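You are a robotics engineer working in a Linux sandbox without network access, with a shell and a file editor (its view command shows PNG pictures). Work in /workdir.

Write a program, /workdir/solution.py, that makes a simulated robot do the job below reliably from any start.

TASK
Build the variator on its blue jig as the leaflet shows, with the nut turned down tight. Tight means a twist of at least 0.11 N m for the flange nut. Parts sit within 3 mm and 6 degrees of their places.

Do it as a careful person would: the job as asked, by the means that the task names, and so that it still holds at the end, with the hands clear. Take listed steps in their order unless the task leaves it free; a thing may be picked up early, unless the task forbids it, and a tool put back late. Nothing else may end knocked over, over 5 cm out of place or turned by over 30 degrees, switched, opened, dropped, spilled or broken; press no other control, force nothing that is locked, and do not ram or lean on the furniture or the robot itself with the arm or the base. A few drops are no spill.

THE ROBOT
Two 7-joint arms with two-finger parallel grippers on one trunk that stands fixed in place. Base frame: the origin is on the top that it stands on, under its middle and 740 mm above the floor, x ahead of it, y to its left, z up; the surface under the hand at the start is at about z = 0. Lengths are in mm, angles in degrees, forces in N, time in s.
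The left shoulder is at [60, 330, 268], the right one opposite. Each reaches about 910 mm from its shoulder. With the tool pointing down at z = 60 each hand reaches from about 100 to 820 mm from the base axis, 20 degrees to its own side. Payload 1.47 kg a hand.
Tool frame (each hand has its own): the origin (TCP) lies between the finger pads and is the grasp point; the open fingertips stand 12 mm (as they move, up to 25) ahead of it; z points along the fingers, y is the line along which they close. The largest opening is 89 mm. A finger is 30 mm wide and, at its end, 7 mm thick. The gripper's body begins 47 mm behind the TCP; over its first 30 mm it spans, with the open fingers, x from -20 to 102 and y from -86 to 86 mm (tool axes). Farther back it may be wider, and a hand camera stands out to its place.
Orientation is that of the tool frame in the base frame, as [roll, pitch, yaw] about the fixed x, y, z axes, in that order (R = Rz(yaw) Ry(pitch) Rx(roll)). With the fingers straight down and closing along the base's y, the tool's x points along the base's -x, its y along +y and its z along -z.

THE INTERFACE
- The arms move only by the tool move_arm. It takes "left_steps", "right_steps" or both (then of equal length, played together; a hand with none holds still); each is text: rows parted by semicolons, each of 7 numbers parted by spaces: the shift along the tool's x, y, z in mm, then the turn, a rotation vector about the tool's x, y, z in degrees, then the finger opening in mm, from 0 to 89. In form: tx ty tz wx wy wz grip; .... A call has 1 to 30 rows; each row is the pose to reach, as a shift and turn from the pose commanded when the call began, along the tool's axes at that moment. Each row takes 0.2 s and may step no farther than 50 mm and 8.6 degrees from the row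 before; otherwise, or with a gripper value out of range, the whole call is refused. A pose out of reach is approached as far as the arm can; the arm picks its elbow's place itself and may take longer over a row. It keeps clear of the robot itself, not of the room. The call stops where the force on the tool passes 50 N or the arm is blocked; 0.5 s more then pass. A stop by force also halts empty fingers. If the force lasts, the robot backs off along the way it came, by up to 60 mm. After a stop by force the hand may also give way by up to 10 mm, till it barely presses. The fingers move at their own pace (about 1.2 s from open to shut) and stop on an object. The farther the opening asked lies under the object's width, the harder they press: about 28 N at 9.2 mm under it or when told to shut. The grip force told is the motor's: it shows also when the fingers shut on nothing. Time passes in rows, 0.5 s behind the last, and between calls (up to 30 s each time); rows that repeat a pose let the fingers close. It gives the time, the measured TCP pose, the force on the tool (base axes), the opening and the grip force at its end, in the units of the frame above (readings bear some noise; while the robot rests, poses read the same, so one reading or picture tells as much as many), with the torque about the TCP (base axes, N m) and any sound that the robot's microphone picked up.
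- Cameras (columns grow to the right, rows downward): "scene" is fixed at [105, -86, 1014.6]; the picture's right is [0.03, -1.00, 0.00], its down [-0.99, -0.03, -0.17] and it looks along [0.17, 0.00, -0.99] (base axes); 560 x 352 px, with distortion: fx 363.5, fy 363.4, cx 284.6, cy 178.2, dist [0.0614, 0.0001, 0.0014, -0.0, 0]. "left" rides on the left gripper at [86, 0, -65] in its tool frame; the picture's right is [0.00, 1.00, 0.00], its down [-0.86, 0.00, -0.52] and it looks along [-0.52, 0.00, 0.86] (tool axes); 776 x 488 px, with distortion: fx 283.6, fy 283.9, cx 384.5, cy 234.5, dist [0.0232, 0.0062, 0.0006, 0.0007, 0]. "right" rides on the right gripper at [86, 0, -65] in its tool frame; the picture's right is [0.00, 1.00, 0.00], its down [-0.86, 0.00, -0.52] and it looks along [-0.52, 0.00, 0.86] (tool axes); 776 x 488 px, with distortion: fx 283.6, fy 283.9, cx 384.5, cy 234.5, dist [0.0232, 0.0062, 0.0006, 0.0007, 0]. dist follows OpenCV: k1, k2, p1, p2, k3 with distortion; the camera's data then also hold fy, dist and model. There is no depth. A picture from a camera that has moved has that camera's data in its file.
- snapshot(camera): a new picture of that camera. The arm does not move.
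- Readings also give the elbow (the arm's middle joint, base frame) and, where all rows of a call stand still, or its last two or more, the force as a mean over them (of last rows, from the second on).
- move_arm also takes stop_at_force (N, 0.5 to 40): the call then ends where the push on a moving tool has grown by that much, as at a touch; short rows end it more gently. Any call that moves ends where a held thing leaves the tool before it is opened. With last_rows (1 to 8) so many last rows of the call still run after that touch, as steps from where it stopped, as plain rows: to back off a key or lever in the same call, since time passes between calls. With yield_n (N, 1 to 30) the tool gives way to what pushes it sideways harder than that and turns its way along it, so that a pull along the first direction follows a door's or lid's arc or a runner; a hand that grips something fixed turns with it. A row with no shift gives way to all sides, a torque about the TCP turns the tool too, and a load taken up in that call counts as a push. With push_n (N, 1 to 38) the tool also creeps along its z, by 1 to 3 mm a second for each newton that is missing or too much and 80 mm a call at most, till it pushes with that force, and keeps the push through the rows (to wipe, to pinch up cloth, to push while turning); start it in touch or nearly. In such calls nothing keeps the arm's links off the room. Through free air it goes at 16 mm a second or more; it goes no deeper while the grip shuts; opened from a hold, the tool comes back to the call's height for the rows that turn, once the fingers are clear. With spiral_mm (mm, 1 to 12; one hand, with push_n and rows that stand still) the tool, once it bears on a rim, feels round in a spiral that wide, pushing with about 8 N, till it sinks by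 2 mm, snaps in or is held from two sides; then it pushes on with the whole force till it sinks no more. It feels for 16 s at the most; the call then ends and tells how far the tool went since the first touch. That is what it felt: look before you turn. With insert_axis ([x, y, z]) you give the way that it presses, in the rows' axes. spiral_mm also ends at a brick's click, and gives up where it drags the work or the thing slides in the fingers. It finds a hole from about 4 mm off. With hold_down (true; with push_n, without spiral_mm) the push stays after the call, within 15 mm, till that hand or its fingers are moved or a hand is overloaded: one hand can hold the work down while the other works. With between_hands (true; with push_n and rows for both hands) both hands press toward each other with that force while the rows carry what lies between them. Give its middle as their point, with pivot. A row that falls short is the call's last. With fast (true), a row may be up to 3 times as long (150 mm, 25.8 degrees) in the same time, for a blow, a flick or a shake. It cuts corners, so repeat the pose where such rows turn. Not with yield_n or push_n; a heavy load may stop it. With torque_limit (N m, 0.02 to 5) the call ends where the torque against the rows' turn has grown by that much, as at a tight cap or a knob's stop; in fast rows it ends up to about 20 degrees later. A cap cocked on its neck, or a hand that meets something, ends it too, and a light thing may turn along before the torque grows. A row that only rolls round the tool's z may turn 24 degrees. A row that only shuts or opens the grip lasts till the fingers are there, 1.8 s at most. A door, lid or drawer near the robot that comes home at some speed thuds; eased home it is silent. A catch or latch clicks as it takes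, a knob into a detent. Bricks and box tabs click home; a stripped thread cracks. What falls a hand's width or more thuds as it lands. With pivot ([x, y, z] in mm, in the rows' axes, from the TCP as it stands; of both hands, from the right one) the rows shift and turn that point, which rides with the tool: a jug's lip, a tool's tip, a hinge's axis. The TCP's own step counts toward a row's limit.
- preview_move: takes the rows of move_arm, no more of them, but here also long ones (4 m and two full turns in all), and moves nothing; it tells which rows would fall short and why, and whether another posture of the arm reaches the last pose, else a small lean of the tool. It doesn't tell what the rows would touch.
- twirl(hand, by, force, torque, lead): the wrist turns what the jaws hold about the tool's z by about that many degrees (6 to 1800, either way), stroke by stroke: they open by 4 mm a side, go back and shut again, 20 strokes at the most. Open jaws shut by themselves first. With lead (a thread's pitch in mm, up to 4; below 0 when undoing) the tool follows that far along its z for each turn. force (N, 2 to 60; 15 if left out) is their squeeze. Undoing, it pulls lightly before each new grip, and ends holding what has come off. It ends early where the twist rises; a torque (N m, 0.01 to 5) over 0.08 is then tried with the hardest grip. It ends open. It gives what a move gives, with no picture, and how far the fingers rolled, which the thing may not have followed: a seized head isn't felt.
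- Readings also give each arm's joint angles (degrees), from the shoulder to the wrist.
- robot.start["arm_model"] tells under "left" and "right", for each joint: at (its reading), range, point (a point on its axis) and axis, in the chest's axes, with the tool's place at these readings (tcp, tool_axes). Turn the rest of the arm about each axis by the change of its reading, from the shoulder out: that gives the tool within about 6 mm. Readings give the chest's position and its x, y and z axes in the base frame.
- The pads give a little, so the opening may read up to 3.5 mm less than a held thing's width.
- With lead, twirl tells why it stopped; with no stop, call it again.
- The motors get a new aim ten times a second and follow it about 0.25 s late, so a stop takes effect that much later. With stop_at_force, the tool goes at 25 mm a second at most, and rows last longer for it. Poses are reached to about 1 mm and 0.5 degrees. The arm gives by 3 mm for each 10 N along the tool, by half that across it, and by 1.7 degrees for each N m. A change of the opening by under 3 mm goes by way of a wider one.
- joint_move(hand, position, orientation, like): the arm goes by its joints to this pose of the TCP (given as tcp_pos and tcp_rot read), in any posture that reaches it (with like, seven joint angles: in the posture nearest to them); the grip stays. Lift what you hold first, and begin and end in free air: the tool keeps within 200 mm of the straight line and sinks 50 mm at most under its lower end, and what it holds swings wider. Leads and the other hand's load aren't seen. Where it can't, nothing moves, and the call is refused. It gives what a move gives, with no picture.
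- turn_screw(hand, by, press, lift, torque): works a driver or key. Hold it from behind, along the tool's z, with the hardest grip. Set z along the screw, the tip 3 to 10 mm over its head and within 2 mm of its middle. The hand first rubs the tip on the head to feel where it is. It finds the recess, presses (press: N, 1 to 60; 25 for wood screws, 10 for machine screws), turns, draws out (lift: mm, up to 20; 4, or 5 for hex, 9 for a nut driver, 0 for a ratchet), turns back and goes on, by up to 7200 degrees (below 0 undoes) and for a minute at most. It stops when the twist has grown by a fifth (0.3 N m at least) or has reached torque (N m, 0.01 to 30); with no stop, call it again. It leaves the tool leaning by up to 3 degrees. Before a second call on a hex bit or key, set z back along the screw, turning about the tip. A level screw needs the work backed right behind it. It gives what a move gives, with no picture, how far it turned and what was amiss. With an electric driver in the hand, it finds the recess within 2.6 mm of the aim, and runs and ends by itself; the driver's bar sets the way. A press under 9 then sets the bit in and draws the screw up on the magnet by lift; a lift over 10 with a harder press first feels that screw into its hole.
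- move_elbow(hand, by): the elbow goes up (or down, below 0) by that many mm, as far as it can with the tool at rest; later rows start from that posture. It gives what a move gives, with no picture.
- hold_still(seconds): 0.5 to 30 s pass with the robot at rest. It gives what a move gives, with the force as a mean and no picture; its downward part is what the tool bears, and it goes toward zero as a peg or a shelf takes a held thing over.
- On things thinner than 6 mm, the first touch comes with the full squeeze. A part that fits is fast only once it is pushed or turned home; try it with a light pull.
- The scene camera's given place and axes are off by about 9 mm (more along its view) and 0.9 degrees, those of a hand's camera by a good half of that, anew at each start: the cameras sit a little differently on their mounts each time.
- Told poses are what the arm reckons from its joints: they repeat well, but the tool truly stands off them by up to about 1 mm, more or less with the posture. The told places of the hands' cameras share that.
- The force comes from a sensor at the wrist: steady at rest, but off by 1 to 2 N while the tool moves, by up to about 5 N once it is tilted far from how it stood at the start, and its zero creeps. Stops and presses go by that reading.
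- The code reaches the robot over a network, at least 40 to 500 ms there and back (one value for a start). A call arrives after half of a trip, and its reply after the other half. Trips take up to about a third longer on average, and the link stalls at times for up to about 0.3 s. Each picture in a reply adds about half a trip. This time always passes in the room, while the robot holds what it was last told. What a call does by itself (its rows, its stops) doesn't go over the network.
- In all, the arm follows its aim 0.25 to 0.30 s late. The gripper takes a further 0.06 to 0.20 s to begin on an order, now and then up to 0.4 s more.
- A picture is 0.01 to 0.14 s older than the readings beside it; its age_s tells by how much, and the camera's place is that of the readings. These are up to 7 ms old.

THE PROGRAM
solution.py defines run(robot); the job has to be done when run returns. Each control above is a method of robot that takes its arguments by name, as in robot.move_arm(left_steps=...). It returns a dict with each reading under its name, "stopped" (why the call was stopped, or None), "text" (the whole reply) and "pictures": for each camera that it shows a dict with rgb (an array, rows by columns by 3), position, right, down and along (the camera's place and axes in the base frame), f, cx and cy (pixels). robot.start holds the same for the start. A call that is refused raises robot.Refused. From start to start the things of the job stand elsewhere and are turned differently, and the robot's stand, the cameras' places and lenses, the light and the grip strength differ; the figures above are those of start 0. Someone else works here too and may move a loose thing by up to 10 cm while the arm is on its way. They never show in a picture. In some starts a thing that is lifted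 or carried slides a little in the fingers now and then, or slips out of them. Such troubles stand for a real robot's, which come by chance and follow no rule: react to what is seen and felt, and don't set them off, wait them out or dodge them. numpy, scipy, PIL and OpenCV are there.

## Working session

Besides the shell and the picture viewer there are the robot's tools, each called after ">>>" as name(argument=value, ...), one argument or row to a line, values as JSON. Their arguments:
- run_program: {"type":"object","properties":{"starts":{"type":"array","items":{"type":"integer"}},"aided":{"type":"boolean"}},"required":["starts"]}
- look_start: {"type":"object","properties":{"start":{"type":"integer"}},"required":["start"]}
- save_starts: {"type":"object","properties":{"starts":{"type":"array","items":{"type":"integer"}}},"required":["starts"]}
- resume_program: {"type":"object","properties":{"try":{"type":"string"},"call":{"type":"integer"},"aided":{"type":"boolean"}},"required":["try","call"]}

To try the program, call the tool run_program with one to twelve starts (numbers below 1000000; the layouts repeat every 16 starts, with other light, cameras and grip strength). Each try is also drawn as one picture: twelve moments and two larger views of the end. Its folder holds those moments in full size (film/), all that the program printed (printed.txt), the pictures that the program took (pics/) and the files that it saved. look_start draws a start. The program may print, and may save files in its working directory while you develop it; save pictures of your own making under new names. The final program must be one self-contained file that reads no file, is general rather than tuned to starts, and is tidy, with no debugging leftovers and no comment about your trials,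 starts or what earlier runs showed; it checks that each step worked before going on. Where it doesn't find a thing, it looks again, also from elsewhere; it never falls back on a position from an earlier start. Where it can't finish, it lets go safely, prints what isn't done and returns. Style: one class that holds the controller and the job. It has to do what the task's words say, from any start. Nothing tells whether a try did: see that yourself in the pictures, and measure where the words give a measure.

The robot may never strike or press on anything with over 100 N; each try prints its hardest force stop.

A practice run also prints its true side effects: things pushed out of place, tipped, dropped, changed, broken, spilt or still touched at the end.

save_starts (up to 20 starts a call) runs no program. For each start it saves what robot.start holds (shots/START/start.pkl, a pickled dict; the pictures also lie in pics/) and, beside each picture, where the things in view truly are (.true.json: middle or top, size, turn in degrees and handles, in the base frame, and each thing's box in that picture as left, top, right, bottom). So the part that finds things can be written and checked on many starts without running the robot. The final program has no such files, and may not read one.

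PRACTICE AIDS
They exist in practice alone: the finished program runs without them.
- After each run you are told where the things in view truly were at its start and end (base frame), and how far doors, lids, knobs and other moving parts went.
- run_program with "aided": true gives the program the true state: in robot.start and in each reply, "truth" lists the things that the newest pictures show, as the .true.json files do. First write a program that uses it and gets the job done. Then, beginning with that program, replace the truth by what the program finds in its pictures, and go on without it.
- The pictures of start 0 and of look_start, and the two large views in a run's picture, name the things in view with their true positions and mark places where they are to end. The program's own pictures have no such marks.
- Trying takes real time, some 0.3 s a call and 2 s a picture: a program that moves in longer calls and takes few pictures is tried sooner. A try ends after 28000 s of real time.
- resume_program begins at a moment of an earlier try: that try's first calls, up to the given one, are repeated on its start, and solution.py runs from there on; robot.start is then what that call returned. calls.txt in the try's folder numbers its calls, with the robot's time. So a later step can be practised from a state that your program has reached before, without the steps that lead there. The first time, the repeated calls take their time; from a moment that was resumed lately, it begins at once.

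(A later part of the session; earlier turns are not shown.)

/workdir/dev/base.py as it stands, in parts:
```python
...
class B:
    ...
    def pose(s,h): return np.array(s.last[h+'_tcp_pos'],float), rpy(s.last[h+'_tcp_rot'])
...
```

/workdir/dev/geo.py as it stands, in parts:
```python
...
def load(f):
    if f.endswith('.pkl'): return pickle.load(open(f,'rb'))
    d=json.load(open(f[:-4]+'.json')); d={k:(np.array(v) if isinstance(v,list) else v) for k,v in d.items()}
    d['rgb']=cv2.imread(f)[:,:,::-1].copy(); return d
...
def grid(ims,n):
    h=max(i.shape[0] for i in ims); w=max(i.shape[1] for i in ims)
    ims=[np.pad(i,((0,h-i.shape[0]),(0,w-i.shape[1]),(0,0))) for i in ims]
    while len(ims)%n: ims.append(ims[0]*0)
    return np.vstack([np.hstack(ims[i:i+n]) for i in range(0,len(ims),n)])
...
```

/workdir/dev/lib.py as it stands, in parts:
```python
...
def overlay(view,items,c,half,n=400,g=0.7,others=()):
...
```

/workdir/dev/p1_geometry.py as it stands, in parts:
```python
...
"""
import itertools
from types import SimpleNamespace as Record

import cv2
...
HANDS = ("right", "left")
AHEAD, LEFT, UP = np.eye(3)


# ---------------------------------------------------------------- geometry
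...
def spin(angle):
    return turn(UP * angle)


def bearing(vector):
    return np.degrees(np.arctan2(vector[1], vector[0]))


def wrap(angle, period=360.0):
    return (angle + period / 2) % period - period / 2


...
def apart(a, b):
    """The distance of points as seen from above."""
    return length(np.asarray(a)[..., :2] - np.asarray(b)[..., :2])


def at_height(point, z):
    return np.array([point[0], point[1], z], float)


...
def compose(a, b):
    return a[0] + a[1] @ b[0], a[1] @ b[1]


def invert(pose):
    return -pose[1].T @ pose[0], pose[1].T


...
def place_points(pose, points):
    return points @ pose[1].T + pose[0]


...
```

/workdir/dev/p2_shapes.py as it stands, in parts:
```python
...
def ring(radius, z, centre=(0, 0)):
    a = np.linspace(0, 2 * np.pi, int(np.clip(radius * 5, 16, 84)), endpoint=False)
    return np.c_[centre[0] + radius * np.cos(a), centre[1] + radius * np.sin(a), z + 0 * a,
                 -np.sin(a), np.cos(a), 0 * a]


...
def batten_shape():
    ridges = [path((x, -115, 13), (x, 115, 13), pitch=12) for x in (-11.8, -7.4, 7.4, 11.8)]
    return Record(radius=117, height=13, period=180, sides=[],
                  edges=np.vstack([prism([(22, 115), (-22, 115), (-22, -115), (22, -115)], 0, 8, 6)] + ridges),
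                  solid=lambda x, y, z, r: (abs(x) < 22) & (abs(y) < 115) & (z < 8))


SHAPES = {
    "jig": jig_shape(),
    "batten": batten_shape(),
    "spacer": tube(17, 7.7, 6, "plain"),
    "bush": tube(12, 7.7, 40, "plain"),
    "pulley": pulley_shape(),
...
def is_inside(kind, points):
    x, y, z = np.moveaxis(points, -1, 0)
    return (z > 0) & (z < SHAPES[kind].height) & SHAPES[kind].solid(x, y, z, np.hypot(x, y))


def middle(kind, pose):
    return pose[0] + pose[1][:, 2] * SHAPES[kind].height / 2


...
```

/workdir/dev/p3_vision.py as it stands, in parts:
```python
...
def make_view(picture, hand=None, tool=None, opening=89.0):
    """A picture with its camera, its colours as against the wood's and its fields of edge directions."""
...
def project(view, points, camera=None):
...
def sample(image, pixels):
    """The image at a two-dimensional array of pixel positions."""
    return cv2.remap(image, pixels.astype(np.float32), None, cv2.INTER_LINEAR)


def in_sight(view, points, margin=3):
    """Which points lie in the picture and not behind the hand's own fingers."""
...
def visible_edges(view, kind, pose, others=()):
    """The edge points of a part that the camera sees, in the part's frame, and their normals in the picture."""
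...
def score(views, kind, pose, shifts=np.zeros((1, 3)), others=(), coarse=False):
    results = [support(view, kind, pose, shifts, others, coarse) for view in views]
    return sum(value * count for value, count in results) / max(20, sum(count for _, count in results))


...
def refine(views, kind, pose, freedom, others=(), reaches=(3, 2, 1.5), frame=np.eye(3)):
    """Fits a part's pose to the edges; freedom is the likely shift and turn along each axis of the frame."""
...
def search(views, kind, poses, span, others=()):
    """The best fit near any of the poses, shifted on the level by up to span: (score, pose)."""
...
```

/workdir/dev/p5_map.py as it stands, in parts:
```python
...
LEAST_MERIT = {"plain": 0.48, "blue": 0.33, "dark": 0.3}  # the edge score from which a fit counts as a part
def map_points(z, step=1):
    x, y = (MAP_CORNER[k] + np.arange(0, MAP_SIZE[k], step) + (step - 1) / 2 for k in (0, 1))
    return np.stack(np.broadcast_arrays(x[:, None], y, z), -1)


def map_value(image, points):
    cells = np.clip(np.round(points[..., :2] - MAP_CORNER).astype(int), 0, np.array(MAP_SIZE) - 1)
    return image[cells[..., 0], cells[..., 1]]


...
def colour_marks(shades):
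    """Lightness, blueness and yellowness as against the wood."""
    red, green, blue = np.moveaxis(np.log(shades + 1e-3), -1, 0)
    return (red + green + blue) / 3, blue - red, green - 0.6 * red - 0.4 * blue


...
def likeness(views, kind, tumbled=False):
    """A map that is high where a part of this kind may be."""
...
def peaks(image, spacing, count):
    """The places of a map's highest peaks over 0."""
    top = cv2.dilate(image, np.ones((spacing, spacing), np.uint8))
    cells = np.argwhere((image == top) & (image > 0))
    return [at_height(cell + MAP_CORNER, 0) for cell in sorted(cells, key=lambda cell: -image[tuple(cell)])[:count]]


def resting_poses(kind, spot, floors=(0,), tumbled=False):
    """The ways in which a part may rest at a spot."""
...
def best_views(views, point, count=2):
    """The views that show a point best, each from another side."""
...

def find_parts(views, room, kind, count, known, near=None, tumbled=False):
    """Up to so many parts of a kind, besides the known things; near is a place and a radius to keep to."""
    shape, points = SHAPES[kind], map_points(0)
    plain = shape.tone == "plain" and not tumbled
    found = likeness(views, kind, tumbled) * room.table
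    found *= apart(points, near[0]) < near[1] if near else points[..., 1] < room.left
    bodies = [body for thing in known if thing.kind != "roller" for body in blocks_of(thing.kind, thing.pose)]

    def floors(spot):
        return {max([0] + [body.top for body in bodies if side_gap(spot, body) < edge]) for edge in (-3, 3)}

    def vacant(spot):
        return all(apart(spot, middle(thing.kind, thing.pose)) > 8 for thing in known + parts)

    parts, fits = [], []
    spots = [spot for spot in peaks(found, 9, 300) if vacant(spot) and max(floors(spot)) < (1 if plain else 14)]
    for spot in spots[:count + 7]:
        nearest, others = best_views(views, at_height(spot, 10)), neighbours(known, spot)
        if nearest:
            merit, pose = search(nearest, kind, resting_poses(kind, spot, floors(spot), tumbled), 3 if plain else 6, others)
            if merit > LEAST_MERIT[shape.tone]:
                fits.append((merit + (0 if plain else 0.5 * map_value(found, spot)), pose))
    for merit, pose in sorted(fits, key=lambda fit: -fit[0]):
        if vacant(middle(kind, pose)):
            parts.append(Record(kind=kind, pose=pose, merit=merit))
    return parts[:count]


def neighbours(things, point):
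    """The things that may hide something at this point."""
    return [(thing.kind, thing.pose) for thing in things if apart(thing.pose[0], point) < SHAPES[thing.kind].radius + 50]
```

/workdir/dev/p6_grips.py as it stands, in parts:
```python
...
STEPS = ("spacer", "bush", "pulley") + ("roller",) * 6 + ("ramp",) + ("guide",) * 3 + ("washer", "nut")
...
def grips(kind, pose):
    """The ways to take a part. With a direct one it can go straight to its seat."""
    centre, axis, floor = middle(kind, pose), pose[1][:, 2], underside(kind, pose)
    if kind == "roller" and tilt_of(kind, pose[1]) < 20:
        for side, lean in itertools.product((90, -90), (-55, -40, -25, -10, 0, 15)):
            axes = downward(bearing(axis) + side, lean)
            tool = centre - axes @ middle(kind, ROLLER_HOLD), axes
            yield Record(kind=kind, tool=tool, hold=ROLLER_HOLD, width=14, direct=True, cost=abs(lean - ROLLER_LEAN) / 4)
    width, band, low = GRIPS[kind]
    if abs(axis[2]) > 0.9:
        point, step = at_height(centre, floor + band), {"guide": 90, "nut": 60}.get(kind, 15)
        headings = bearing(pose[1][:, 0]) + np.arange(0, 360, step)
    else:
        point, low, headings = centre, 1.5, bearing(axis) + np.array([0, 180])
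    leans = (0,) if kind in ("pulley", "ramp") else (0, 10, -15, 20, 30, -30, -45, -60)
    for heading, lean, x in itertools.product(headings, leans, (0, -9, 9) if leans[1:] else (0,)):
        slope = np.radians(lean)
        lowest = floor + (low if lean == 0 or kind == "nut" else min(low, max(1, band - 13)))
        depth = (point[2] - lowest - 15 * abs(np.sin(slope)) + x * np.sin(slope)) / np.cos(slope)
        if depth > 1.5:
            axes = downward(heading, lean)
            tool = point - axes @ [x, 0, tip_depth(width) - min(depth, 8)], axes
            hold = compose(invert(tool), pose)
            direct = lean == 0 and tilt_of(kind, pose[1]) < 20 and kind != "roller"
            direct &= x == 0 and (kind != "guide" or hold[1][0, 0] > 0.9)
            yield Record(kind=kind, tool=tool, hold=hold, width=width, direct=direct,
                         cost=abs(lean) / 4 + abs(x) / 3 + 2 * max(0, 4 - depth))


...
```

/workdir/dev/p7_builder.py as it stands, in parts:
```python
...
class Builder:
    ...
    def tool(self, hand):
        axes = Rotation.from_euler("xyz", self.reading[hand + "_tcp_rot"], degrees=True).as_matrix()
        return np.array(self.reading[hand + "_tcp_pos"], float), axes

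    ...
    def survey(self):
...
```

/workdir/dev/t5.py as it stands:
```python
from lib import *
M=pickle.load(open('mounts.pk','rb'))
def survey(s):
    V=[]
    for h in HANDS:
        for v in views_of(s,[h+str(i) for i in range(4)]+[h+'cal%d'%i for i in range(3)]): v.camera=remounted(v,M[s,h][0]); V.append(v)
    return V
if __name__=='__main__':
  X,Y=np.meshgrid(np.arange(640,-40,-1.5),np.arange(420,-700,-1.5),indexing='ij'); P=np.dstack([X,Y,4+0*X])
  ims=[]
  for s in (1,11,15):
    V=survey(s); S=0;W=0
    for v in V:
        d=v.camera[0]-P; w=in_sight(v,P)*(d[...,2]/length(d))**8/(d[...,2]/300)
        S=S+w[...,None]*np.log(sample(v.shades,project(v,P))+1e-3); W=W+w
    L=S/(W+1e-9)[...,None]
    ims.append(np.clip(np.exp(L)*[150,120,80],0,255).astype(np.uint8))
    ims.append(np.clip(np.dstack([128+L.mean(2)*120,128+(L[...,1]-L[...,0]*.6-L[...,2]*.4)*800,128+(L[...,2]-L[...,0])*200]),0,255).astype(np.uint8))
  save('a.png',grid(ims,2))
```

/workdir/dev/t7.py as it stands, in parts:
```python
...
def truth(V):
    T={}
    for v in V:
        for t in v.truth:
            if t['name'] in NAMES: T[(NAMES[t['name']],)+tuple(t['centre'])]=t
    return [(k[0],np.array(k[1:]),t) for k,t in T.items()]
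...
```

```bash
cd /workdir/dev; cat > stats.py <<'E'
import re,glob,sys,numpy as np,collections
np.set_printoptions(suppress=True,precision=2,linewidth=190)
R=collections.defaultdict(list)
for pat in sys.argv[1:]:
  for f in sorted(glob.glob('../runs/%s/log.txt'%pat)):
    kind=None
    for l in open(f):
        w=l.split(); V=[np.array(x.split(),float) for x in re.findall(r'\[([^\]]*)\]',l)] if w[2] in('sight','hold','base','seated','notch') else None
        if w[2]=='PLAN': kind=w[3]
        if w[2] in('sight','base','seated'): R[w[2],w[3]].append(float(w[-1]))
        if w[2]=='hold':
            R['hold',kind].append(float(w[-1]))
            for k in range(3): R['hold_d'+'xyz'[k],kind].append(V[0][k])
            R['hold_ry',kind].append(V[1][1]); R['hold_rz',kind].append(V[1][2])
        if w[2]=='seated': R['seat_off',w[3]].append(np.hypot(*V[1][:2]))
        if w[2]=='short': R['short',w[3]].append(float(w[-1]))
        if w[2]=='notch': R['notch','x'].append(V[0][0]);R['notch','y'].append(V[0][1])
for k in sorted(R): print(' '.join(k).ljust(18),len(R[k]),np.percentile(R[k],[0,10,50,90,100]))
E
python stats.py '013*'; grep -h twirl ../runs/013*/log.txt | cut -c1-150
```

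```text
base jig           12 [0.66 0.67 0.81 0.85 0.86]
base pulley        39 [0.48 0.58 0.72 0.87 0.92]
base ramp          17 [0.73 0.73 0.78 0.82 0.83]
hold bush          4 [0.82 0.83 0.89 0.9  0.9 ]
hold guide         11 [0.54 0.57 0.63 0.66 0.73]
hold nut           3 [0.68 0.69 0.71 0.81 0.84]
hold pulley        4 [0.76 0.77 0.79 0.8  0.81]
hold ramp          4 [0.63 0.67 0.76 0.77 0.78]
hold roller        24 [0.43 0.48 0.58 0.69 0.83]
hold spacer        4 [0.7  0.71 0.77 0.79 0.8 ]
hold washer        3 [0.77 0.77 0.78 0.85 0.87]
hold_dx bush       4 [-1.16 -1.1  -0.82 -0.58 -0.54]
hold_dx guide      11 [-0.7  -0.62 -0.2   0.61  0.68]
hold_dx nut        3 [-0.78 -0.77 -0.73 -0.19 -0.05]
hold_dx pulley     4 [-0.26 -0.19  0.15  0.71  0.86]
hold_dx ramp       4 [-0.05 -0.03  0.06  0.93  1.29]
hold_dx roller     24 [-1.21 -0.36  0.34  1.87  5.65]
hold_dx spacer     4 [-0.93 -0.92 -0.84 -0.56 -0.46]
hold_dx washer     3 [-1.04 -0.87 -0.21  0.05  0.11]
hold_dy bush       4 [-0.84 -0.63 -0.06  0.72  1.01]
hold_dy guide      11 [-1.09 -0.92 -0.42  0.69  0.86]
hold_dy nut        3 [-0.4  -0.2   0.58  1.06  1.18]
hold_dy pulley     4 [-0.16 -0.12  0.04  0.6   0.81]
hold_dy ramp       4 [-0.28 -0.24 -0.11  0.27  0.41]
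hold_dy roller     24 [-1.6  -1.11 -0.36  0.76  1.22]
hold_dy spacer     4 [-0.86 -0.65 -0.1   0.28  0.43]
hold_dy washer     3 [-0.51 -0.44 -0.14  0.69  0.9 ]
hold_dz bush       4 [-0.13 -0.    0.39  0.73  0.84]
hold_dz guide      11 [-0.27 -0.13  0.16  0.75  0.77]
hold_dz nut        3 [-0.58 -0.58 -0.56 -0.12 -0.01]
hold_dz pulley     4 [-0.44 -0.38 -0.22  0.07  0.18]
hold_dz ramp       4 [-0.32 -0.21  0.11  0.42  0.53]
hold_dz roller     24 [-1.05 -0.37  0.51  1.54  2.99]
hold_dz spacer     4 [0.11 0.16 0.3  0.37 0.39]
hold_dz washer     3 [0.19 0.25 0.51 0.65 0.68]
hold_ry bush       4 [0. 0. 0. 0. 0.]
hold_ry guide      11 [0. 0. 0. 0. 0.]
hold_ry nut        3 [0. 0. 0. 0. 0.]
hold_ry pulley     4 [0. 0. 0. 0. 0.]
hold_ry ramp       4 [0. 0. 0. 0. 0.]
hold_ry roller     24 [-0.05  0.    0.   -0.    0.05]
hold_ry spacer     4 [ 0.  0.  0. -0.  0.]
hold_ry washer     3 [0. 0. 0. 0. 0.]
hold_rz bush       4 [ 0.  0.  0. -0.  0.]
hold_rz guide      11 [-1.24 -0.9   0.33  1.46  1.79]
hold_rz nut        3 [-0.18 -0.08  0.34  0.58  0.64]
hold_rz pulley     4 [-0.39 -0.37 -0.3  -0.26 -0.24]
hold_rz ramp       4 [-0.42 -0.27  0.17  0.44  0.51]
hold_rz roller     24 [-1.57 -0.44  0.11  0.61  1.  ]
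hold_rz spacer     4 [ 0.  0. -0. -0.  0.]
hold_rz washer     3 [0. 0. 0. 0. 0.]
notch x            11 [0.17 0.17 0.79 1.01 1.1 ]
notch y            11 [-1.83 -0.78 -0.37  0.7   1.06]
seat_off bush      4 [0.37 0.41 0.56 0.69 0.71]
seat_off guide     11 [0.23 0.27 0.78 1.16 1.18]
seat_off nut       3 [0.29 0.3  0.32 0.73 0.84]
seat_off pulley    4 [0.45 0.48 0.63 0.77 0.8 ]
seat_off ramp      4 [0.19 0.23 0.38 0.75 0.88]
seat_off roller    24 [0.18 0.43 1.1  2.14 2.68]
seat_off spacer    4 [0.22 0.28 0.47 0.5  0.51]
seat_off washer    3 [0.49 0.55 0.76 1.   1.06]
seated bush        4 [0.87 0.87 0.89 0.9  0.9 ]
seated guide       11 [0.44 0.48 0.61 0.67 0.79]
seated nut         3 [0.61 0.63 0.69 0.7  0.7 ]
seated pulley      4 [0.8  0.81 0.83 0.84 0.84]
seated ramp        4 [0.81 0.81 0.81 0.84 0.85]
seated roller      24 [0.68 0.7  0.72 0.79 0.82]
seated spacer      4 [0.58 0.58 0.59 0.65 0.66]
seated washer      3 [0.82 0.83 0.86 0.86 0.86]
short bush         4 [-0.62 -0.62 -0.61 -0.49 -0.44]
short guide        12 [-1.27 -1.22 -0.57 -0.05  7.  ]
short nut          3 [-0.78 -0.71 -0.42 -0.23 -0.18]
short pulley       4 [0.22 0.28 0.51 0.66 0.68]
short ramp         4 [-0.64 -0.61 -0.38 -0.12 -0.08]
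short roller       24 [-0.75 -0.51 -0.2   0.32  0.36]
short spacer       4 [-1.38 -1.31 -1.14 30.47 44.  ]
short washer       3 [-1.63 -1.57 -1.35 -0.86 -0.74]
sight bush         8 [0.78 0.78 0.86 0.93 0.94]
sight guide        23 [0.41 0.51 0.59 0.66 0.69]
sight nut          6 [0.79 0.8  0.82 0.86 0.86]
sight pulley       10 [0.4  0.78 0.82 0.84 0.84]
sight ramp         8 [0.78 0.79 0.82 0.83 0.84]
sight roller       54 [0.7  0.73 0.8  0.84 0.86]
sight spacer       13 [0.03 0.62 0.66 0.78 0.82]
sight washer       6 [0.86 0.88 0.91 0.95 0.95]
317 648s twirl [300.40 -144.60 101.00] 1100.00 None
318 708s twirl [300.10 -145.10 97.90] 900.00 None
319 732s twirl [300.10 -144.90 96.60] 132.00 the twist at the wrist rose to the torque asked for
320 744s twirl [300.10 -144.70 96.50] 1.00 the twist at the wrist rose to the torque asked for
328 682s twirl [300.20 -43.80 101.20] 1050.00 None
329 743s twirl [299.80 -45.10 97.80] 900.00 None
330 776s twirl [300.20 -44.70 97.10] 232.00 the twist at the wrist rose to the torque asked for
331 788s twirl [300.20 -44.40 97.00] 1.00 the twist at the wrist rose to the torque asked for
346 600s twirl [300.30 -45.20 101.50] 1040.00 None
347 660s twirl [300.40 -44.60 96.90] 900.00 None
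348 693s twirl [300.20 -45.00 96.20] 233.00 the twist at the wrist rose to the torque asked for
349 705s twirl [300.30 -44.70 96.10] 1.00 the twist at the wrist rose to the torque asked for
```

```bash
cd /workdir/dev; for r in ../runs/013*; do echo $r; grep -E " hold " $r/log.txt | awk '{gsub(/[\[\]]/,""); if ($4>1.5||$4<-1.5||$6>1.5) print}'; grep -E "short guide|notch" $r/log.txt | awk '{gsub(/[\[\]]/,""); if (($3=="short" && $NF>3)|| ($3=="notch" && ($5>1||$5<-1))) print}'; done; cat crops.py
```

```text
../runs/013_start0
120 242s hold 2.17 -1.10 1.77 -0.00 -0.05 0.43 0.48
257 482s notch 0.50 1.06 22.80
../runs/013_start10
../runs/013_start2
153 282s hold 2.59 -1.18 2.99 0.00 -0.00 0.15 0.49
../runs/013_start8
140 241s hold 5.65 0.07 1.86 0.00 0.05 0.06 0.54
264 427s notch 0.17 -1.83 21.99
266 432s short guide 0 0 7.00
import sys,glob,cv2,numpy as np
from geo import grid
d=glob.glob('/workdir/runs/'+sys.argv[1]+'*')[0]; lo=int(sys.argv[2]) if len(sys.argv)>2 else 0; hi=int(sys.argv[3]) if len(sys.argv)>3 else 9999
fs=[f for f in sorted(glob.glob(d+'/c_*.jpg')) if lo<=int(f.split('/')[-1].split('_')[1])<=hi and (len(sys.argv)<5 or any(k in f for k in sys.argv[4:]))]
ims=[cv2.imread(f) for f in fs][:24]
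if len(ims)>8: ims=[cv2.resize(i,(270,270),interpolation=cv2.INTER_AREA) for i in ims]
cv2.imwrite('a.png',grid(ims,4 if len(ims)<=8 else 5 if len(ims)<=20 else 6))
```

```bash
cd /workdir/dev; cat > pick.py <<'E'
import sys,glob,cv2
from geo import grid
fs=[]
for a in sys.argv[1:]:
    r,n,*k=a.split(':'); fs+=[f for f in sorted(glob.glob('/workdir/runs/%s/c_%04d_*'%(r,int(n)))) if not k or k[0] in f]
ims=[cv2.imread(f) for f in fs]
if len(ims)>8: ims=[cv2.resize(i,(270,270),interpolation=cv2.INTER_AREA) for i in ims]
cv2.imwrite('a.png',grid(ims,4 if len(ims)<=8 else 5))
E
python pick.py 013_start0:120:hold 013_start2:153:hold 013_start8:140:hold 013_start8:178:hold 013_start8:264 013_start0:257:hold; awk '$1>=262 && $1<=275' ../runs/013_start8/log.txt | cut -c1-150
```

```text
262 425s mv left [473.63 -65.39 131.85] [-1.13 0.19 -0.15] [0.20 -0.70 0.20] 12.40 None
263 427s jm left [57 -1 0 135 0 46 -14] [54 -1 3 135 -0 46 -14] None
264 427s hold [-0.44 0.16 0.16] [0.00 -0.00 1.46] 0.60
264 427s base pulley [298.85 -44.79 22.20] [-0.05 0.07 -0.15] 52.70 0.80
264 427s base ramp [299.20 -44.89 44.18] [0.13 -0.12 -0.16] 49.46 0.78
264 427s notch [0.17 -1.83 21.99]
265 429s mv left [312.88 -80.23 132.00] [0.22 -0.17 0.40] [0.00 -0.70 0.50] 12.40 None
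266 432s mv left [312.88 -80.23 84.20] [0.62 -0.07 -0.00] [-0.10 -1.40 2.20] 12.40 stopped in row 2 (left hand): the force on the tool changed by as m
266 432s short guide 0 0 7.00
267 433s mv left [312.33 -80.48 87.20] [-0.23 0.68 -0.60] [0.80 -0.30 0.40] 12.40 None
268 435s mv left [312.33 -80.48 76.70] [-0.03 -0.02 -0.00] [-0.10 -0.50 1.60] 12.40 stopped in row 1 (left hand): the force on the tool changed by as 
268 435s short guide 0 0.60 -0.50
269 436s mv left [312.33 -80.48 76.70] [0.17 0.28 -0.10] [0.20 -0.60 0.30] 18.30 None
270 437s mv left [312.33 -80.48 92.70] [0.07 0.38 -0.20] [0.30 -0.60 0.70] 18.30 None
271 438s mv left [312.33 -80.48 120.50] [0.07 0.18 -0.10] [0.20 -0.70 0.60] 18.30 None
272 439s mv left [291.87 -34.86 120.50] [0.33 0.36 -0.40] [0.00 -0.50 0.60] 69.80 None
273 439s seated guide [312.66 -79.73 49.20] [-0.62 -0.43 0.00] -66.39 0.56
273 439s checkpoint 11
273 439s PLAN guide seat_goals right 10.70 [295.53 -157.25 36.94] -53.16 -0.00
274 441s mv right [400.00 -340.00 380.00] [0.50 0.60 0.00] [-0.40 0.10 -0.20] 20.80 None
275 444s jm left [-14 -39 0 134 -0 85 -15] [-14 -39 -0 134 -0 85 -14] None
```

View /workdir/dev/a.png

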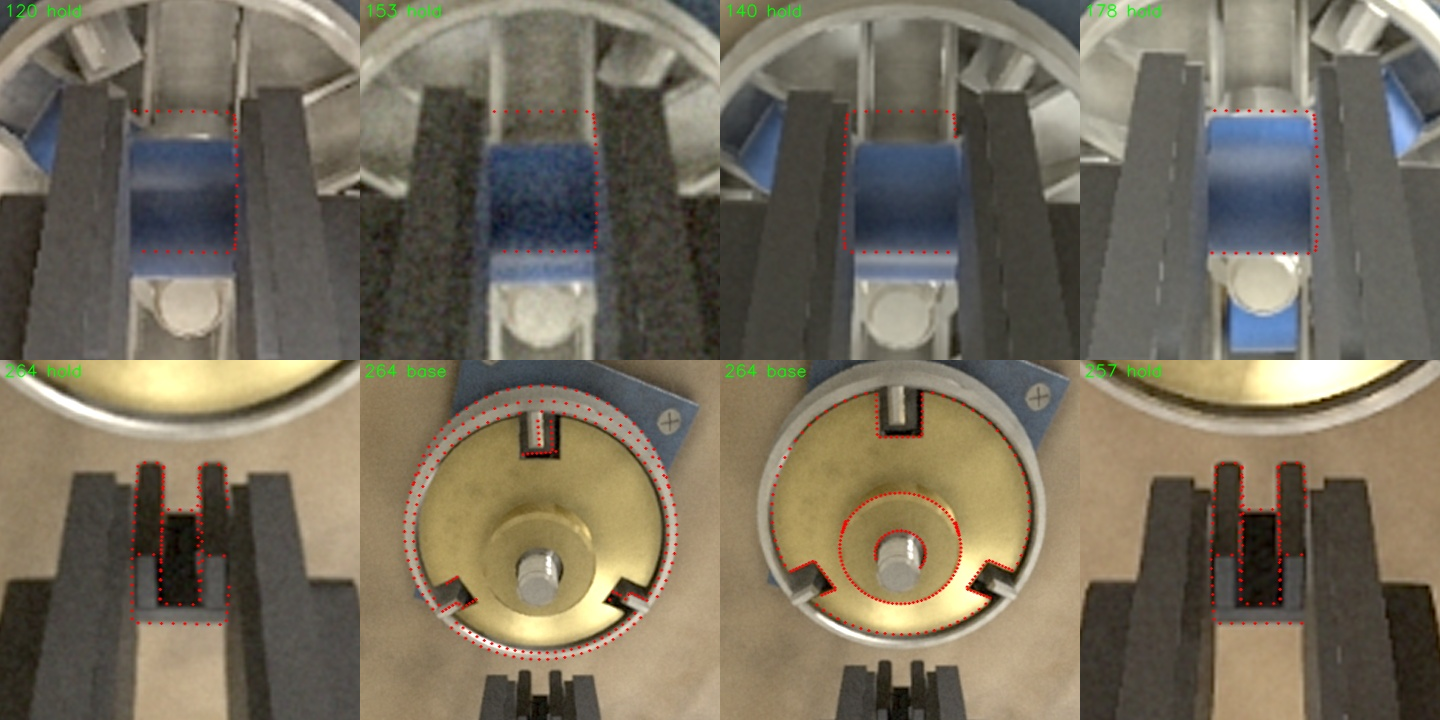

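```bash
cd /workdir/dev; cat > vw.py <<'E'
from lib import *
import sys,time
np.set_printoptions(suppress=True,precision=2,linewidth=190)
NAMES={'spacer ring':'spacer','pulley bush':'bush','pulley half':'pulley','ramp plate':'ramp','roller weight':'roller','slide guide':'guide','thick washer':'washer','flange nut':'nut','grooved batten':'batten','variator leaflet':'leaflet'}
def vload(f):
    d=pickle.load(open(f,'rb')); p=dict(d['picture']); p['rgb']=cv2.imdecode(p['rgb'],-1)
    v=make_view(p,d['hand'],d['tool'],d['opening']); v.camera=d['camera']; v.truth=d['truth'] or []; v.fitted=d['fitted']; v.loose=d['loose']; v.held=d['held']; v.name=f.split('/')[-2]+':'+f[-7:-3]
    return v
def vfiles(pat,test=lambda d:True):
    for f in sorted(glob.glob('/workdir/runs/%s/v_*.pk'%pat)):
        if test(pickle.load(open(f,'rb'))): yield f
def tru(v,kind): return [t for t in v.truth if NAMES.get(t['name'])==kind]
E
cat > t14.py <<'E'
from vw import *
for f in vfiles('013*',lambda d:d['held'] and d['held'].kind=='guide'):
    v=vload(f); t=tru(v,'pulley')[0]; 
    if 'x' not in globals(): x=print(t)
    part=[p for p in v.fitted if p.kind=='pulley'][0]
    others=[(p.kind,p.pose) for p in v.fitted if p is not part]+[('guide',compose(v.tool,v.held.hold))]
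    ty=t['turn'] if 'turn' in t else t['yaw']
    y0=bearing(part.pose[1][:,0]); e=lambda p: wrap(bearing(p[1][:,0])-ty-30,120)
    _,p1=search([v],'pulley',[(part.pose[0],spin(a)@part.pose[1]) for a in (0,-4,4)],2.5,others); p1=refine([v],'pulley',p1,[1,1,.5,0,0,2],others)
    A=np.arange(-7,7.1,.5); sc=[score([v],'pulley',(p1[0],spin(a)@p1[1]),others=others)[0] for a in A]
    p2=(p1[0],spin(A[np.argmax(sc)])@p1[1]); p3=refine([v],'pulley',p2,[1,1,.5,0,0,1],others,reaches=(1.5,))
    print(v.name,'prev %.1f now %.1f scan %.1f ref %.1f'%(e(part.pose),e(p1),e(p2),e(p3)), 'ramp true %.1f'%wrap(tru(v,'ramp')[0][[k for k in ('turn','yaw') if k in t][0]]-ty,120), ((np.array(sc)-min(sc))*1000).round().astype(int)[::2])
E
python t14.py
```

```text
{'name': 'pulley half', 'centre': [301.0, -145.0, 39.0], 'size': [100.0, 100.0, 33.0], 'yaw': 145.0, 'tilt': 0, 'foot_top_z': [22.0, 55.0]}
013_start0:0237 prev 0.4 now -0.5 scan -0.5 ref -0.5 ramp true 1.0 [  0  39  68  62  55  92 123 153 148 111  83  62  59  49  43]
013_start0:0257 prev -0.5 now 0.3 scan -0.2 ref 0.2 ramp true 1.0 [  0  24  36  29  27  39  93 106  88  69  17  16  48  60  36]
013_start0:0276 prev -0.7 now 0.5 scan -1.0 ref -1.2 ramp true 0.0 [46 50 49 29 51 62 61 69 54 21  4 17 61 54 23]
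013_start10:0248 prev 0.6 now 0.1 scan 0.1 ref 0.1 ramp true 1.0 [  0  50  40  29  43  80 117 154 141  95  58  40  55  36  13]
013_start10:0268 prev 0.1 now 1.1 scan -0.4 ref -0.6 ramp true 1.0 [23 25 23  0 41 79 84 80 51 55 56 54 52 38 11]
013_start10:0287 prev 0.1 now 0.6 scan 0.1 ref 0.6 ramp true 0.0 [31 36 16 20 53 71 87 84 51 34 44 55 45 18  0]
013_start2:0292 prev -0.2 now 0.3 scan -0.2 ref 0.3 ramp true -1.0 [ 59  52  52  40  65 113 141 144 116  96  68  69  38  28   0]
013_start2:0312 prev 1.3 now 0.8 scan -0.2 ref -0.3 ramp true 1.0 [13 25 36 36 39 59 71 59 36  0 24 38 33 29  9]
013_start8:0264 prev -2.2 now 1.7 scan -0.3 ref -0.4 ramp true -2.0 [ 35  38  45  86 105 125 109 112  72  26  68  60  33   5   0]
013_start8:0286 prev 1.7 now -1.4 scan -0.9 ref -1.2 ramp true -1.0 [  0  31  53  57  50  51  91 103 109  90  75  42  39  45  42]
013_start8:0305 prev -0.4 now 0.2 scan 0.7 ref 0.2 ramp true -1.0 [ 0 11 51 39 28 74 88 90 91 60 34 13 49 37 14]
```

```bash
cd /workdir/dev; cat > t15.py <<'E'
from t7 import *
M=pickle.load(open('mounts.pk','rb'))
for s in range(16):
    T=truth(survey(s)); j=M[s,'right'][1]
    out=[]
    for k,c,t in T:
        if k in('batten','leaflet'): continue
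        if abs(t['foot_top_z'][0])>0.6 or t['tilt']>2 and k!='roller' or (k=='roller' and c[2]<8.5): out.append('%s %s tilt %d jig-rel %s yaw %d'%(k,c,t['tilt'],place_points(invert(j),c).round()[:2],wrap(t['yaw']-bearing(j[1][:,0]),180)))
    print(s,j[0][:2].round(),round(bearing(j[1][:,0])),out)
E
python t15.py
```

```text
0 [ 301. -144.] 0 []
1 [ 300. -144.] 0 ['roller [287. -98.  17.] tilt 0 jig-rel [-13.  46.] yaw 63', 'roller [ 462. -428.    7.] tilt 90 jig-rel [ 162. -284.] yaw 59']
2 [299. -46.] 0 ['roller [339.   4.  17.] tilt 0 jig-rel [40. 50.] yaw -26']
3 [300. -46.] 0 ['roller [329. -39.  17.] tilt 0 jig-rel [29.  7.] yaw 1']
4 [299. -46.] 0 ['roller [278. -19.  17.] tilt 0 jig-rel [-21.  27.] yaw 8']
5 [ 300. -145.] 0 ['roller [ 385. -403.    9.] tilt 119 jig-rel [  84. -258.] yaw -22']
6 [250. -94.] 0 ['roller [ 230. -151.   17.] tilt 11 jig-rel [-20. -57.] yaw 40']
7 [249.   5.] 0 ['roller [278. -28.  17.] tilt 0 jig-rel [ 29. -33.] yaw -81']
8 [300. -46.] 0 []
9 [299. -44.] 0 ['roller [ 204. -153.   15.] tilt 11 jig-rel [ -95. -109.] yaw 58']
10 [299. -45.] 0 []
11 [300. -44.] 0 []
12 [301. -46.] 0 ['roller [313. -25.  17.] tilt 11 jig-rel [12. 21.] yaw -40']
13 [249.   5.] 0 ['roller [ 351. -238.   20.] tilt 0 jig-rel [ 102. -243.] yaw -74']
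14 [300. -44.] 0 ['roller [324. -26.  17.] tilt 0 jig-rel [24. 18.] yaw -43']
15 [299. -45.] 0 ['roller [ 307. -226.    7.] tilt 90 jig-rel [   8. -181.] yaw 17']
```

```bash
cd /workdir/dev; cat > t16.py <<'E'
from vw import *
import collections
D={}
for f in vfiles(sys.argv[1],lambda d:d['held'] and d['held'].kind=='ramp'):
    D[f.split('/')[-2]]=f
for r,f in D.items():
    v=vload(f); 
    if not tru(v,'pulley'): continue
    p=tru(v,'pulley')[0]; c=np.array(p['centre'])
    print(v.name,[(round(float(apart(t['centre'],c)),1),round(float(np.radians(wrap(bearing(np.array(t['centre'])-c)-p['yaw'],60))*27),1),t['centre'][2],round(float(wrap(t['yaw']-p['yaw'],60)))) for t in tru(v,'roller')])
E
python t16.py '013*'
```

```text
013_start0:0218 [(26.4, -0.2, 37.0, -1), (26.0, 1.3, 37.0, 1), (25.2, -0.9, 37.0, 1), (26.6, 0.3, 37.0, -1), (25.2, 0.6, 37.0, 0), (25.5, 0.3, 37.0, 0)]
013_start10:0229 [(27.0, 0.9, 37.0, -1), (26.9, 0.3, 37.0, 1), (27.0, -0.1, 37.0, 0), (26.4, 1.2, 37.0, 0), (26.4, 0.7, 37.0, 1), (27.3, 0.2, 37.0, 0)]
013_start2:0273 [(26.4, -0.2, 37.0, 0), (26.0, -0.5, 37.0, -1), (27.8, -0.4, 37.0, 0), (25.6, -0.7, 37.0, -1), (27.0, -0.5, 37.0, -1), (26.9, 0.2, 37.0, -1)]
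013_start8:0245 [(25.6, -0.2, 37.0, 0), (26.9, 0.4, 37.0, 0), (26.3, 0.1, 37.0, -2), (26.4, 0.8, 37.0, 0), (25.6, 0.2, 37.0, 3), (26.3, 0.1, 37.0, 0)]
```

```bash
cd /workdir/dev; ls ../runs/013_start2/v_032*; cat > t17.py <<'E'
from vw import *
V=[vload(f) for f in sorted(glob.glob('/workdir/runs/013_start2/v_032[3-9].pk'))]
st=pickle.load(open(sorted(glob.glob('/workdir/runs/013_start2/state_319.pk'))[0],'rb'))
known=st['fitted']+st['room'].battens+st['loose']
P=find_parts(V,st['room'],'guide',5,known,(np.array([481,-95,0]),200),tumbled=True)
ims=[]
for p in P:
    c=middle('guide',p.pose); print(c,p.merit,score(V,'guide',p.pose,others=neighbours(known,c)))
    for v in V: ims.append(overlay(v,[('guide',p.pose)],c,40,300))
L=likeness(V,'guide'); 
print(map_value(L,np.array([[481,-95,0],[345,-98,0]])))
cv2.imwrite('a.png',grid(ims,4)[:,:,::-1])
E
python t17.py
```

```text
../runs/013_start2/v_0322.pk
../runs/013_start2/v_0325.pk
../runs/013_start2/v_0327.pk
[345.1  -98.64  14.  ] 0.6050288339364518 [0.46]
[339.8  -84.19   6.  ] 0.5397974582359253 [0.37]
[ 449.7  -276.17    6.  ] 0.45268020790656854 [0.35]
[ 334.62 -101.59    6.  ] 0.43935076916964944 [0.37]
[0.35 0.22]
```

View /workdir/dev/a.png

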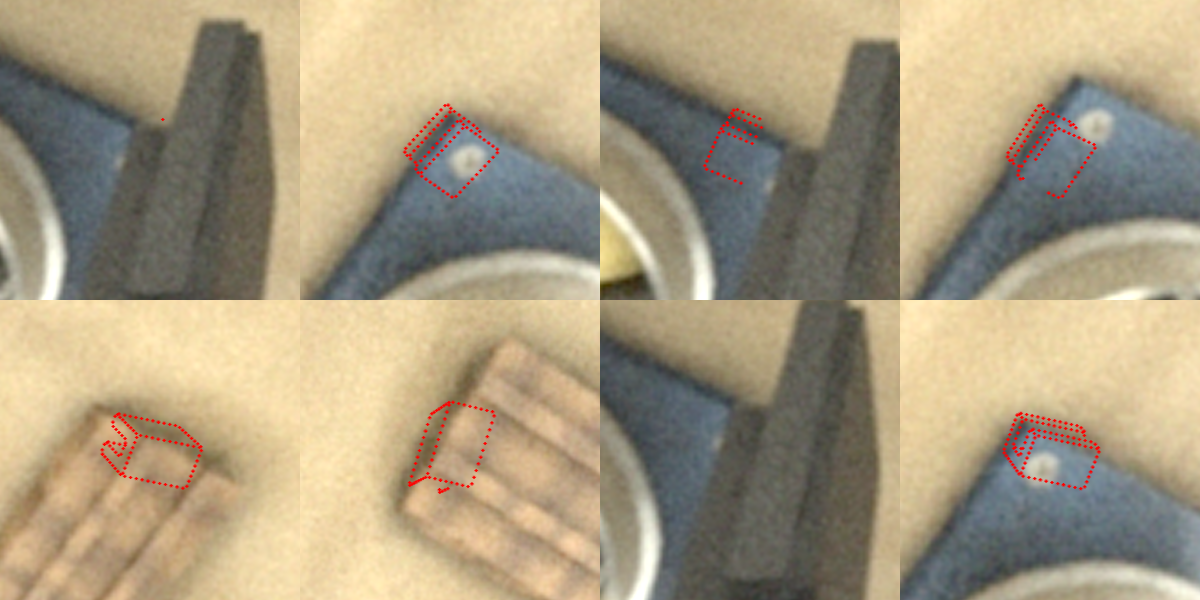

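```bash
cd /workdir/dev; cat > t18.py <<'E'
from vw import *
from t5 import survey
import collections
def marks(view,kind,pose):
    pts,_=visible_edges(view,kind,pose)
    if len(pts)<8: return None
    inner=place_points(pose,pts)*0.7+0.3*middle(kind,pose)
    return np.array(colour_marks(np.median(sample(view.shades,project(view,inner)[None])[0],0)))
R=collections.defaultdict(list)
for s in range(16):
    V=survey(s); r,jig,L=pickle.load(open('census%d.pk'%s,'rb'))
    for p in L:
        for v in best_views(V,middle(p.kind,p.pose)):
            m=marks(v,p.kind,p.pose)
            if m is not None: R[p.kind].append(m)
    for name,P in (('plate',[place_points(jig.pose,np.array([x,y,0.])) for x in(-40,40) for y in (-55,0,55)]),('batten',[place_points(b.pose,np.array([x,y,0.])) for b in r.battens for x in(-17,17) for y in (-110,0,110)])):
        for c in P:
            for v in best_views(V,c):
                m=marks(v,'guide',(c,np.eye(3)))
                if m is not None: R[name].append(m)
for f in vfiles('013*',lambda d:not d['held']):
    v=vload(f)
    for p in v.loose:
        if p.kind in('guide','roller') and apart(p.pose[0],v.tool[0])<70:
            m=marks(v,p.kind,p.pose)
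            if m is not None: R['near '+p.kind].append(m)
for k,v in R.items(): print(k.ljust(12),len(v),*[np.percentile(np.array(v)[:,i],[0,3,50,97,100]) for i in range(3)])
E
python t18.py
```

```text
pulley       32 [-0.63 -0.58 -0.34 -0.13 -0.06] [-0.04  0.02  0.17  0.24  0.25] [-0.03 -0.03 -0.    0.03  0.05]
ramp         32 [-0.13 -0.12 -0.04  0.27  0.44] [-0.31 -0.31 -0.28 -0.23 -0.21] [0.1  0.1  0.12 0.13 0.13]
washer       32 [0.09 0.1  0.29 0.72 0.78] [0.23 0.23 0.3  0.36 0.37] [-0.01  0.    0.02  0.03  0.03]
roller       192 [-0.77 -0.63 -0.22 -0.    0.09] [0.29 0.54 1.18 1.4  1.55] [-0.18 -0.13 -0.01  0.06  0.13]
spacer       32 [-1.01 -0.98 -0.78 -0.11  0.15] [0.03 0.04 0.17 0.27 0.46] [-0.04 -0.04 -0.02 -0.    0.03]
bush         32 [-0.52 -0.51 -0.24 -0.05  0.07] [-0.1  -0.08  0.02  0.22  0.29] [-0.   -0.    0.01  0.04  0.04]
nut          32 [-0.36 -0.3  -0.01  0.29  0.3 ] [0.06 0.07 0.2  0.29 0.33] [-0.    0.    0.02  0.03  0.04]
guide        96 [-1.62 -1.47 -0.89 -0.59 -0.47] [-0.12 -0.03  0.16  0.32  0.42] [-0.04 -0.03 -0.01  0.03  0.05]
plate        192 [-0.76 -0.5  -0.25  0.2   0.35] [0.2  0.39 0.63 0.81 1.34] [-0.09 -0.07  0.01  0.05  0.06]
batten       191 [-0.93 -0.7  -0.44 -0.23 -0.13] [-0.27 -0.21 -0.12  0.05  0.17] [-0.07 -0.06 -0.04 -0.01 -0.  ]
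near roller  69 [-0.91 -0.6  -0.22 -0.03 -0.02] [-0.13  0.63  1.33  1.43  1.46] [-0.13 -0.05  0.02  0.05  0.06]
near guide   35 [-1.67 -1.63 -1.07 -0.7  -0.7 ] [-0.04 -0.03  0.18  0.37  0.38] [-0.04 -0.04 -0.01  0.02  0.03]
```

```bash
cd /workdir/dev; cp -r /workdir/dev /tmp/dev_bak1 2>/dev/null; python - <<'E'
import re
def sub(f,a,b,n=1):
    s=open(f).read(); assert s.count(a)>=1,(f,a); open(f,'w').write(s.replace(a,b) if n==0 else s.replace(a,b,n))
sub('p2_shapes.py',"solid=lambda x, y, z, r: (abs(x) < 22) & (abs(y) < 115) & (z < 8))","solid=lambda x, y, z, r: (abs(x) < 22) & (abs(y) < 115) & ((z < 8) | (abs(abs(x) - 9.6) < 2.2)))")
s=open('p5_map.py').read()
i=s.index('def find_parts'); j=s.index('def neighbours')
s=s[:i]+'''def floors_at(things, spot):
    """The heights on which a small part may rest at this spot."""
    levels = np.arange(0.5, 80)
    columns = at_height(spot, 0) + np.r_[np.zeros((1, 3)), ring(6, 0)[::4, :3]][:, None] + levels[:, None] * UP
    solid = np.zeros(columns.shape[:2], bool)
    for kind, pose in neighbours(things, spot):
        if kind != "roller":
            solid |= is_inside(kind, place_points(invert(pose), columns))
    return set((solid * (levels + 0.5)).max(1))


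def has_tone(view, kind, pose):
    """Whether the picture has the part's colour inside its outline."""
    points, _ = visible_edges(view, kind, pose)
    if len(points) < 8:
        return False
    inner = 0.7 * place_points(pose, points) + 0.3 * middle(kind, pose)
    light, blue, _ = colour_marks(np.median(sample(view.shades, project(view, inner)[None])[0], 0))
    return {"plain": blue < 0.6, "blue": blue > 0.6, "dark": light < -0.42 and -0.15 < blue < 0.5}[SHAPES[kind].tone]


def find_parts(views, room, kind, count, known, near=None, tumbled=False):
    """Up to so many parts of a kind, besides the known things; near is a place and a radius to keep to."""
    shape, points = SHAPES[kind], map_points(0)
    plain = shape.tone == "plain" and not tumbled
    found = likeness(views, kind, tumbled) * room.table
    found *= apart(points, near[0]) < near[1] if near else points[..., 1] < room.left

    def vacant(spot):
        return all(apart(spot, middle(thing.kind, thing.pose)) > 8 for thing in known + parts)

    parts, fits = [], []
    spots = (spot for spot in peaks(found, 9, 300) if vacant(spot) and max(floors_at(known, spot)) < (1 if plain else 17))
    for spot in itertools.islice(spots, count + 7):
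        nearest, others, floors = best_views(views, at_height(spot, 10)), neighbours(known, spot), floors_at(known, spot)
        if not nearest:
            continue
        merit, pose = search(nearest, kind, resting_poses(kind, spot, floors, tumbled), 3 if plain else 6, others)
        if kind == "roller" and len(nearest) > 1:
            free = refine(nearest, kind, pose, [2, 2, 4, 0, 0, 5], others, (4, 3, 2, 1.5))
            merit, pose = max((merit, pose), (score(nearest, kind, free, others=others)[0] - 0.04, free), key=first)
        if merit > LEAST_MERIT[shape.tone] and any(has_tone(view, kind, pose) for view in nearest):
            fits.append((merit + (0 if plain else 0.5 * map_value(found, spot)), pose))
    for merit, pose in sorted(fits, key=first, reverse=True):
        if vacant(middle(kind, pose)):
            parts.append(Record(kind=kind, pose=pose, merit=merit))
    return parts[:count]


'''+s[j:]
open('p5_map.py','w').write(s)
sub('p1_geometry.py','import itertools\n','import itertools\nfrom operator import itemgetter\n')
sub('p1_geometry.py','AHEAD, LEFT, UP = np.eye(3)\n','AHEAD, LEFT, UP = np.eye(3)\nfirst = itemgetter(0)\n')
E
cat t11.py
```

```text
from t7 import *
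import sys
M=pickle.load(open('mounts.pk','rb'))
for s in range(int(sys.argv[1]),16,2):
    V=survey(s); T=truth(V); t=time.time()
    r=read_room(V,Record(leaflet=(485,-1000,1000))); j=M[s,'right'][1]
    b=[(c,tt['yaw']) for k,c,tt in T if k=='batten'][0]
    out='%d leaf %s batten %s'%(s,np.array(r.leaflet),[((x.pose[0]-b[0])[:2].round(),round(wrap(bearing(x.pose[1][:,0])-b[1],180))) for x in r.battens])
    known=[Record(kind='jig',pose=j)]+r.battens
    for kind,n in dict(pulley=1,ramp=1,washer=1,roller=6,spacer=1,bush=1,nut=1,guide=3).items():
        P=find_parts(V,r,kind,n,known); known+=P
        tr=[c for k,c,_ in T if k==kind]
        for p in P:
            c=middle(kind,p.pose); d=min(tr,key=lambda x:apart(x,c))
            if length(d-c)>3 or p.merit<0.55: out+='\n    %s %s true %s merit %.2f'%(kind,c.round(),d,p.merit)
        for c in tr:
            if not any(apart(middle(kind,p.pose),c)<4 for p in P): out+='\n    MISSED %s %s'%(kind,c)
    print(out,round(time.time()-t,1),flush=True)
```

```bash
cd /workdir/dev; export OMP_NUM_THREADS=1; sed -i "s/if length(d-c)>3 or p.merit<0.55:/if length(d-c)>3 or p.merit<0.55 or abs(d[2]-c[2])>1.2:/; s/out='%d leaf.*/out='%d'%s/" t11.py; sed -i "s/    print(out,round/    pickle.dump((r,known[0],known[1+len(r.battens):]),open('census%d.pk'%s,'wb'))\n    print(out,round/" t11.py; python t11.py 0 > o0.txt & python t11.py 1 > o1.txt; wait; cat o0.txt o1.txt
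```

```text
0
    roller [237. -14.  11.] true [236. -14.   9.] merit 1.08 21.7
2
    roller [340.   4.  12.] true [339.   4.  17.] merit 0.79 15.2
4
    roller [222.   5.   6.] true [223.   5.   9.] merit 1.09 14.0
6
    roller [211.  24.  10.] true [212.  24.   9.] merit 1.17 12.0
8
    roller [339. -38.  17.] true [ 482. -100.    9.] merit 0.56
    MISSED roller [  44. -152.    9.] 17.4
10 22.7
12 32.9
14 25.8
1
    roller [ 435. -490.    9.] true [ 436. -493.    9.] merit 1.32
    MISSED roller [ 462. -428.    7.] 20.5
3
    roller [ 223. -132.    6.] true [ 223. -131.    9.] merit 1.16 15.7
5 14.3
7
    roller [430. -70.   7.] true [430. -70.   9.] merit 1.13 12.4
9
    roller [ 204. -151.    9.] true [ 204. -153.   15.] merit 1.07 17.0
11 22.2
13
    roller [ 351. -237.   21.] true [ 351. -238.   20.] merit 1.11 28.2
15 27.2
```

```bash
cd /workdir/dev; export OMP_NUM_THREADS=1; python - <<'E'
s=open('p5_map.py').read()
i=s.index('def has_tone'); j=s.index('def find_parts')
s=s[:i]+'''def has_tone(views, kind, pose):
    """False if a dark part is not dark inside its outline, as when its edges match those of the jig or the batten."""
    for view in views if SHAPES[kind].tone == "dark" else ():
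        inner = 0.7 * place_points(pose, SHAPES[kind].edges[:, :3]) + 0.3 * middle(kind, pose)
        light, blue, _ = colour_marks(np.median(sample(view.shades, project(view, inner)[None])[0], 0))
        if light < -0.42 and -0.15 < blue < 0.5 and in_sight(view, middle(kind, pose)):
            return True
    return SHAPES[kind].tone != "dark"


'''+s[j:]
i=s.index('        if kind == "roller" and len(nearest) > 1'); j=s.index('        if merit > LEAST')
s=s[:i]+s[j:]
s=s.replace('any(has_tone(view, kind, pose) for view in nearest)','has_tone(nearest, kind, pose)')
open('p5_map.py','w').write(s)
s=open('t11.py').read()
s=s.replace("""    for kind,n in dict(pulley=1,ramp=1,washer=1,roller=6,spacer=1,bush=1,nut=1,guide=3).items():
""","""    for kind in ("pulley", "ramp", "washer", "spacer", "bush", "nut", "roller", "guide"):
        n=STEPS.count(kind)
""")
open('t11.py','w').write(s)
E
python t11.py 0 > o0.txt & python t11.py 1 > o1.txt; wait; cat o0.txt o1.txt
```

```text
0 13.2
2
    roller [340.   4.   9.] true [339.   4.  17.] merit 0.78 11.9
4 12.5
6 22.4
8 36.2
10 28.4
12 23.4
14 13.1
1
    roller [ 435. -490.    9.] true [ 436. -493.    9.] merit 1.32 12.9
3 12.2
5 12.3
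7 25.9
9
    spacer [ 194. -159.    3.] true [ 194. -160.    3.] merit 0.54 32.8
11 29.9
13
    roller [ 351. -238.   17.] true [ 351. -238.   20.] merit 1.07 22.5
15
    roller [ 307. -223.    7.] true [ 307. -226.    7.] merit 0.67 13.2
```

```bash
cd /workdir/dev; export OMP_NUM_THREADS=1; python - <<'E'
s=open('p5_map.py').read()
i=s.index('def floors_at'); j=s.index('def has_tone')
s=s[:i]+'''def floors_at(things, spot):
    """The heights on which a small part may rest at this spot."""
    levels = np.arange(0.5, 80)
    columns = at_height(spot, 0) + np.stack([ring(r, 0)[:8 * k:k, :3] for r, k in ((2, 2), (6.4, 4))])[..., None, :]
    columns, solid = columns + levels[:, None] * UP, np.zeros((2, 8, len(levels)), bool)
    for kind, pose in neighbours(things, spot):
        if kind != "roller":
            solid |= is_inside(kind, place_points(invert(pose), columns))
    return set((solid * (levels + 0.5)).max((1, 2)))


'''+s[j:]
s=s.replace('''    levels = np.arange(0.5, 80)
    columns = at_height(spot, 0) + np.stack([ring(r, 0)[:8 * k:k, :3] for r, k in ((2, 2), (6.4, 4))])[..., None, :]
    columns, solid = columns + levels[:, None] * UP, np.zeros((2, 8, len(levels)), bool)
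    for kind, pose in neighbours(things, spot):
        if kind != "roller":
            solid |= is_inside(kind, place_points(invert(pose), columns))
    return set((solid * (levels + 0.5)).max((1, 2)))
''','''    floors = set()
    for radius in (2, 6):
        columns = at_height(spot, 0) + ring(radius, 0)[:, None, :3] + np.arange(0.5, 80)[:, None] * UP
        filled = [columns[is_inside(kind, place_points(invert(pose), columns))][:, 2] + 0.5
                  for kind, pose in neighbours(things, spot) if kind != "roller"]
        floors.add(np.concatenate(filled + [[0]]).max())
    return floors
''')
open('p5_map.py','w').write(s)

s=open('p6_grips.py').read()
s=s.replace('''    leans = (0,) if kind in ("pulley", "ramp") else (0, 10, -15, 20, 30, -30, -45, -60)
    for heading, lean, x in itertools.product(headings, leans, (0, -9, 9) if leans[1:] else (0,)):
        slope = np.radians(lean)
        lowest = floor + (low if lean == 0 or kind == "nut" else min(low, max(1, band - 13)))
''','''    leans = (0, -15, -30, -45) + (() if kind in ("pulley", "ramp") else (10, 20, 30, -60))
    for heading, lean, x in itertools.product(headings, leans, (0, -9, 9, -12.5, 12.5)):
        slope = np.radians(lean)
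        lowest = floor + (min(low, band - 13) if lean and kind in ("bush", "guide") else low)
''')
open('p6_grips.py','w').write(s)
E
python t11.py 0 > o0.txt & python t11.py 1 > o1.txt; wait; cat o0.txt o1.txt
```

```text
0 19.0
2 12.3
4 12.7
6 12.2
8 11.8
10 12.3
12 12.7
14 12.6
1
    roller [ 435. -490.    9.] true [ 436. -493.    9.] merit 1.32 19.4
3 12.4
5 13.0
7 12.5
9
    spacer [ 194. -159.    3.] true [ 194. -160.    3.] merit 0.54 11.7
11 12.1
13
    roller [ 351. -238.   17.] true [ 351. -238.   20.] merit 1.07 13.0
15
    roller [ 307. -223.    7.] true [ 307. -226.    7.] merit 0.67 12.4
```

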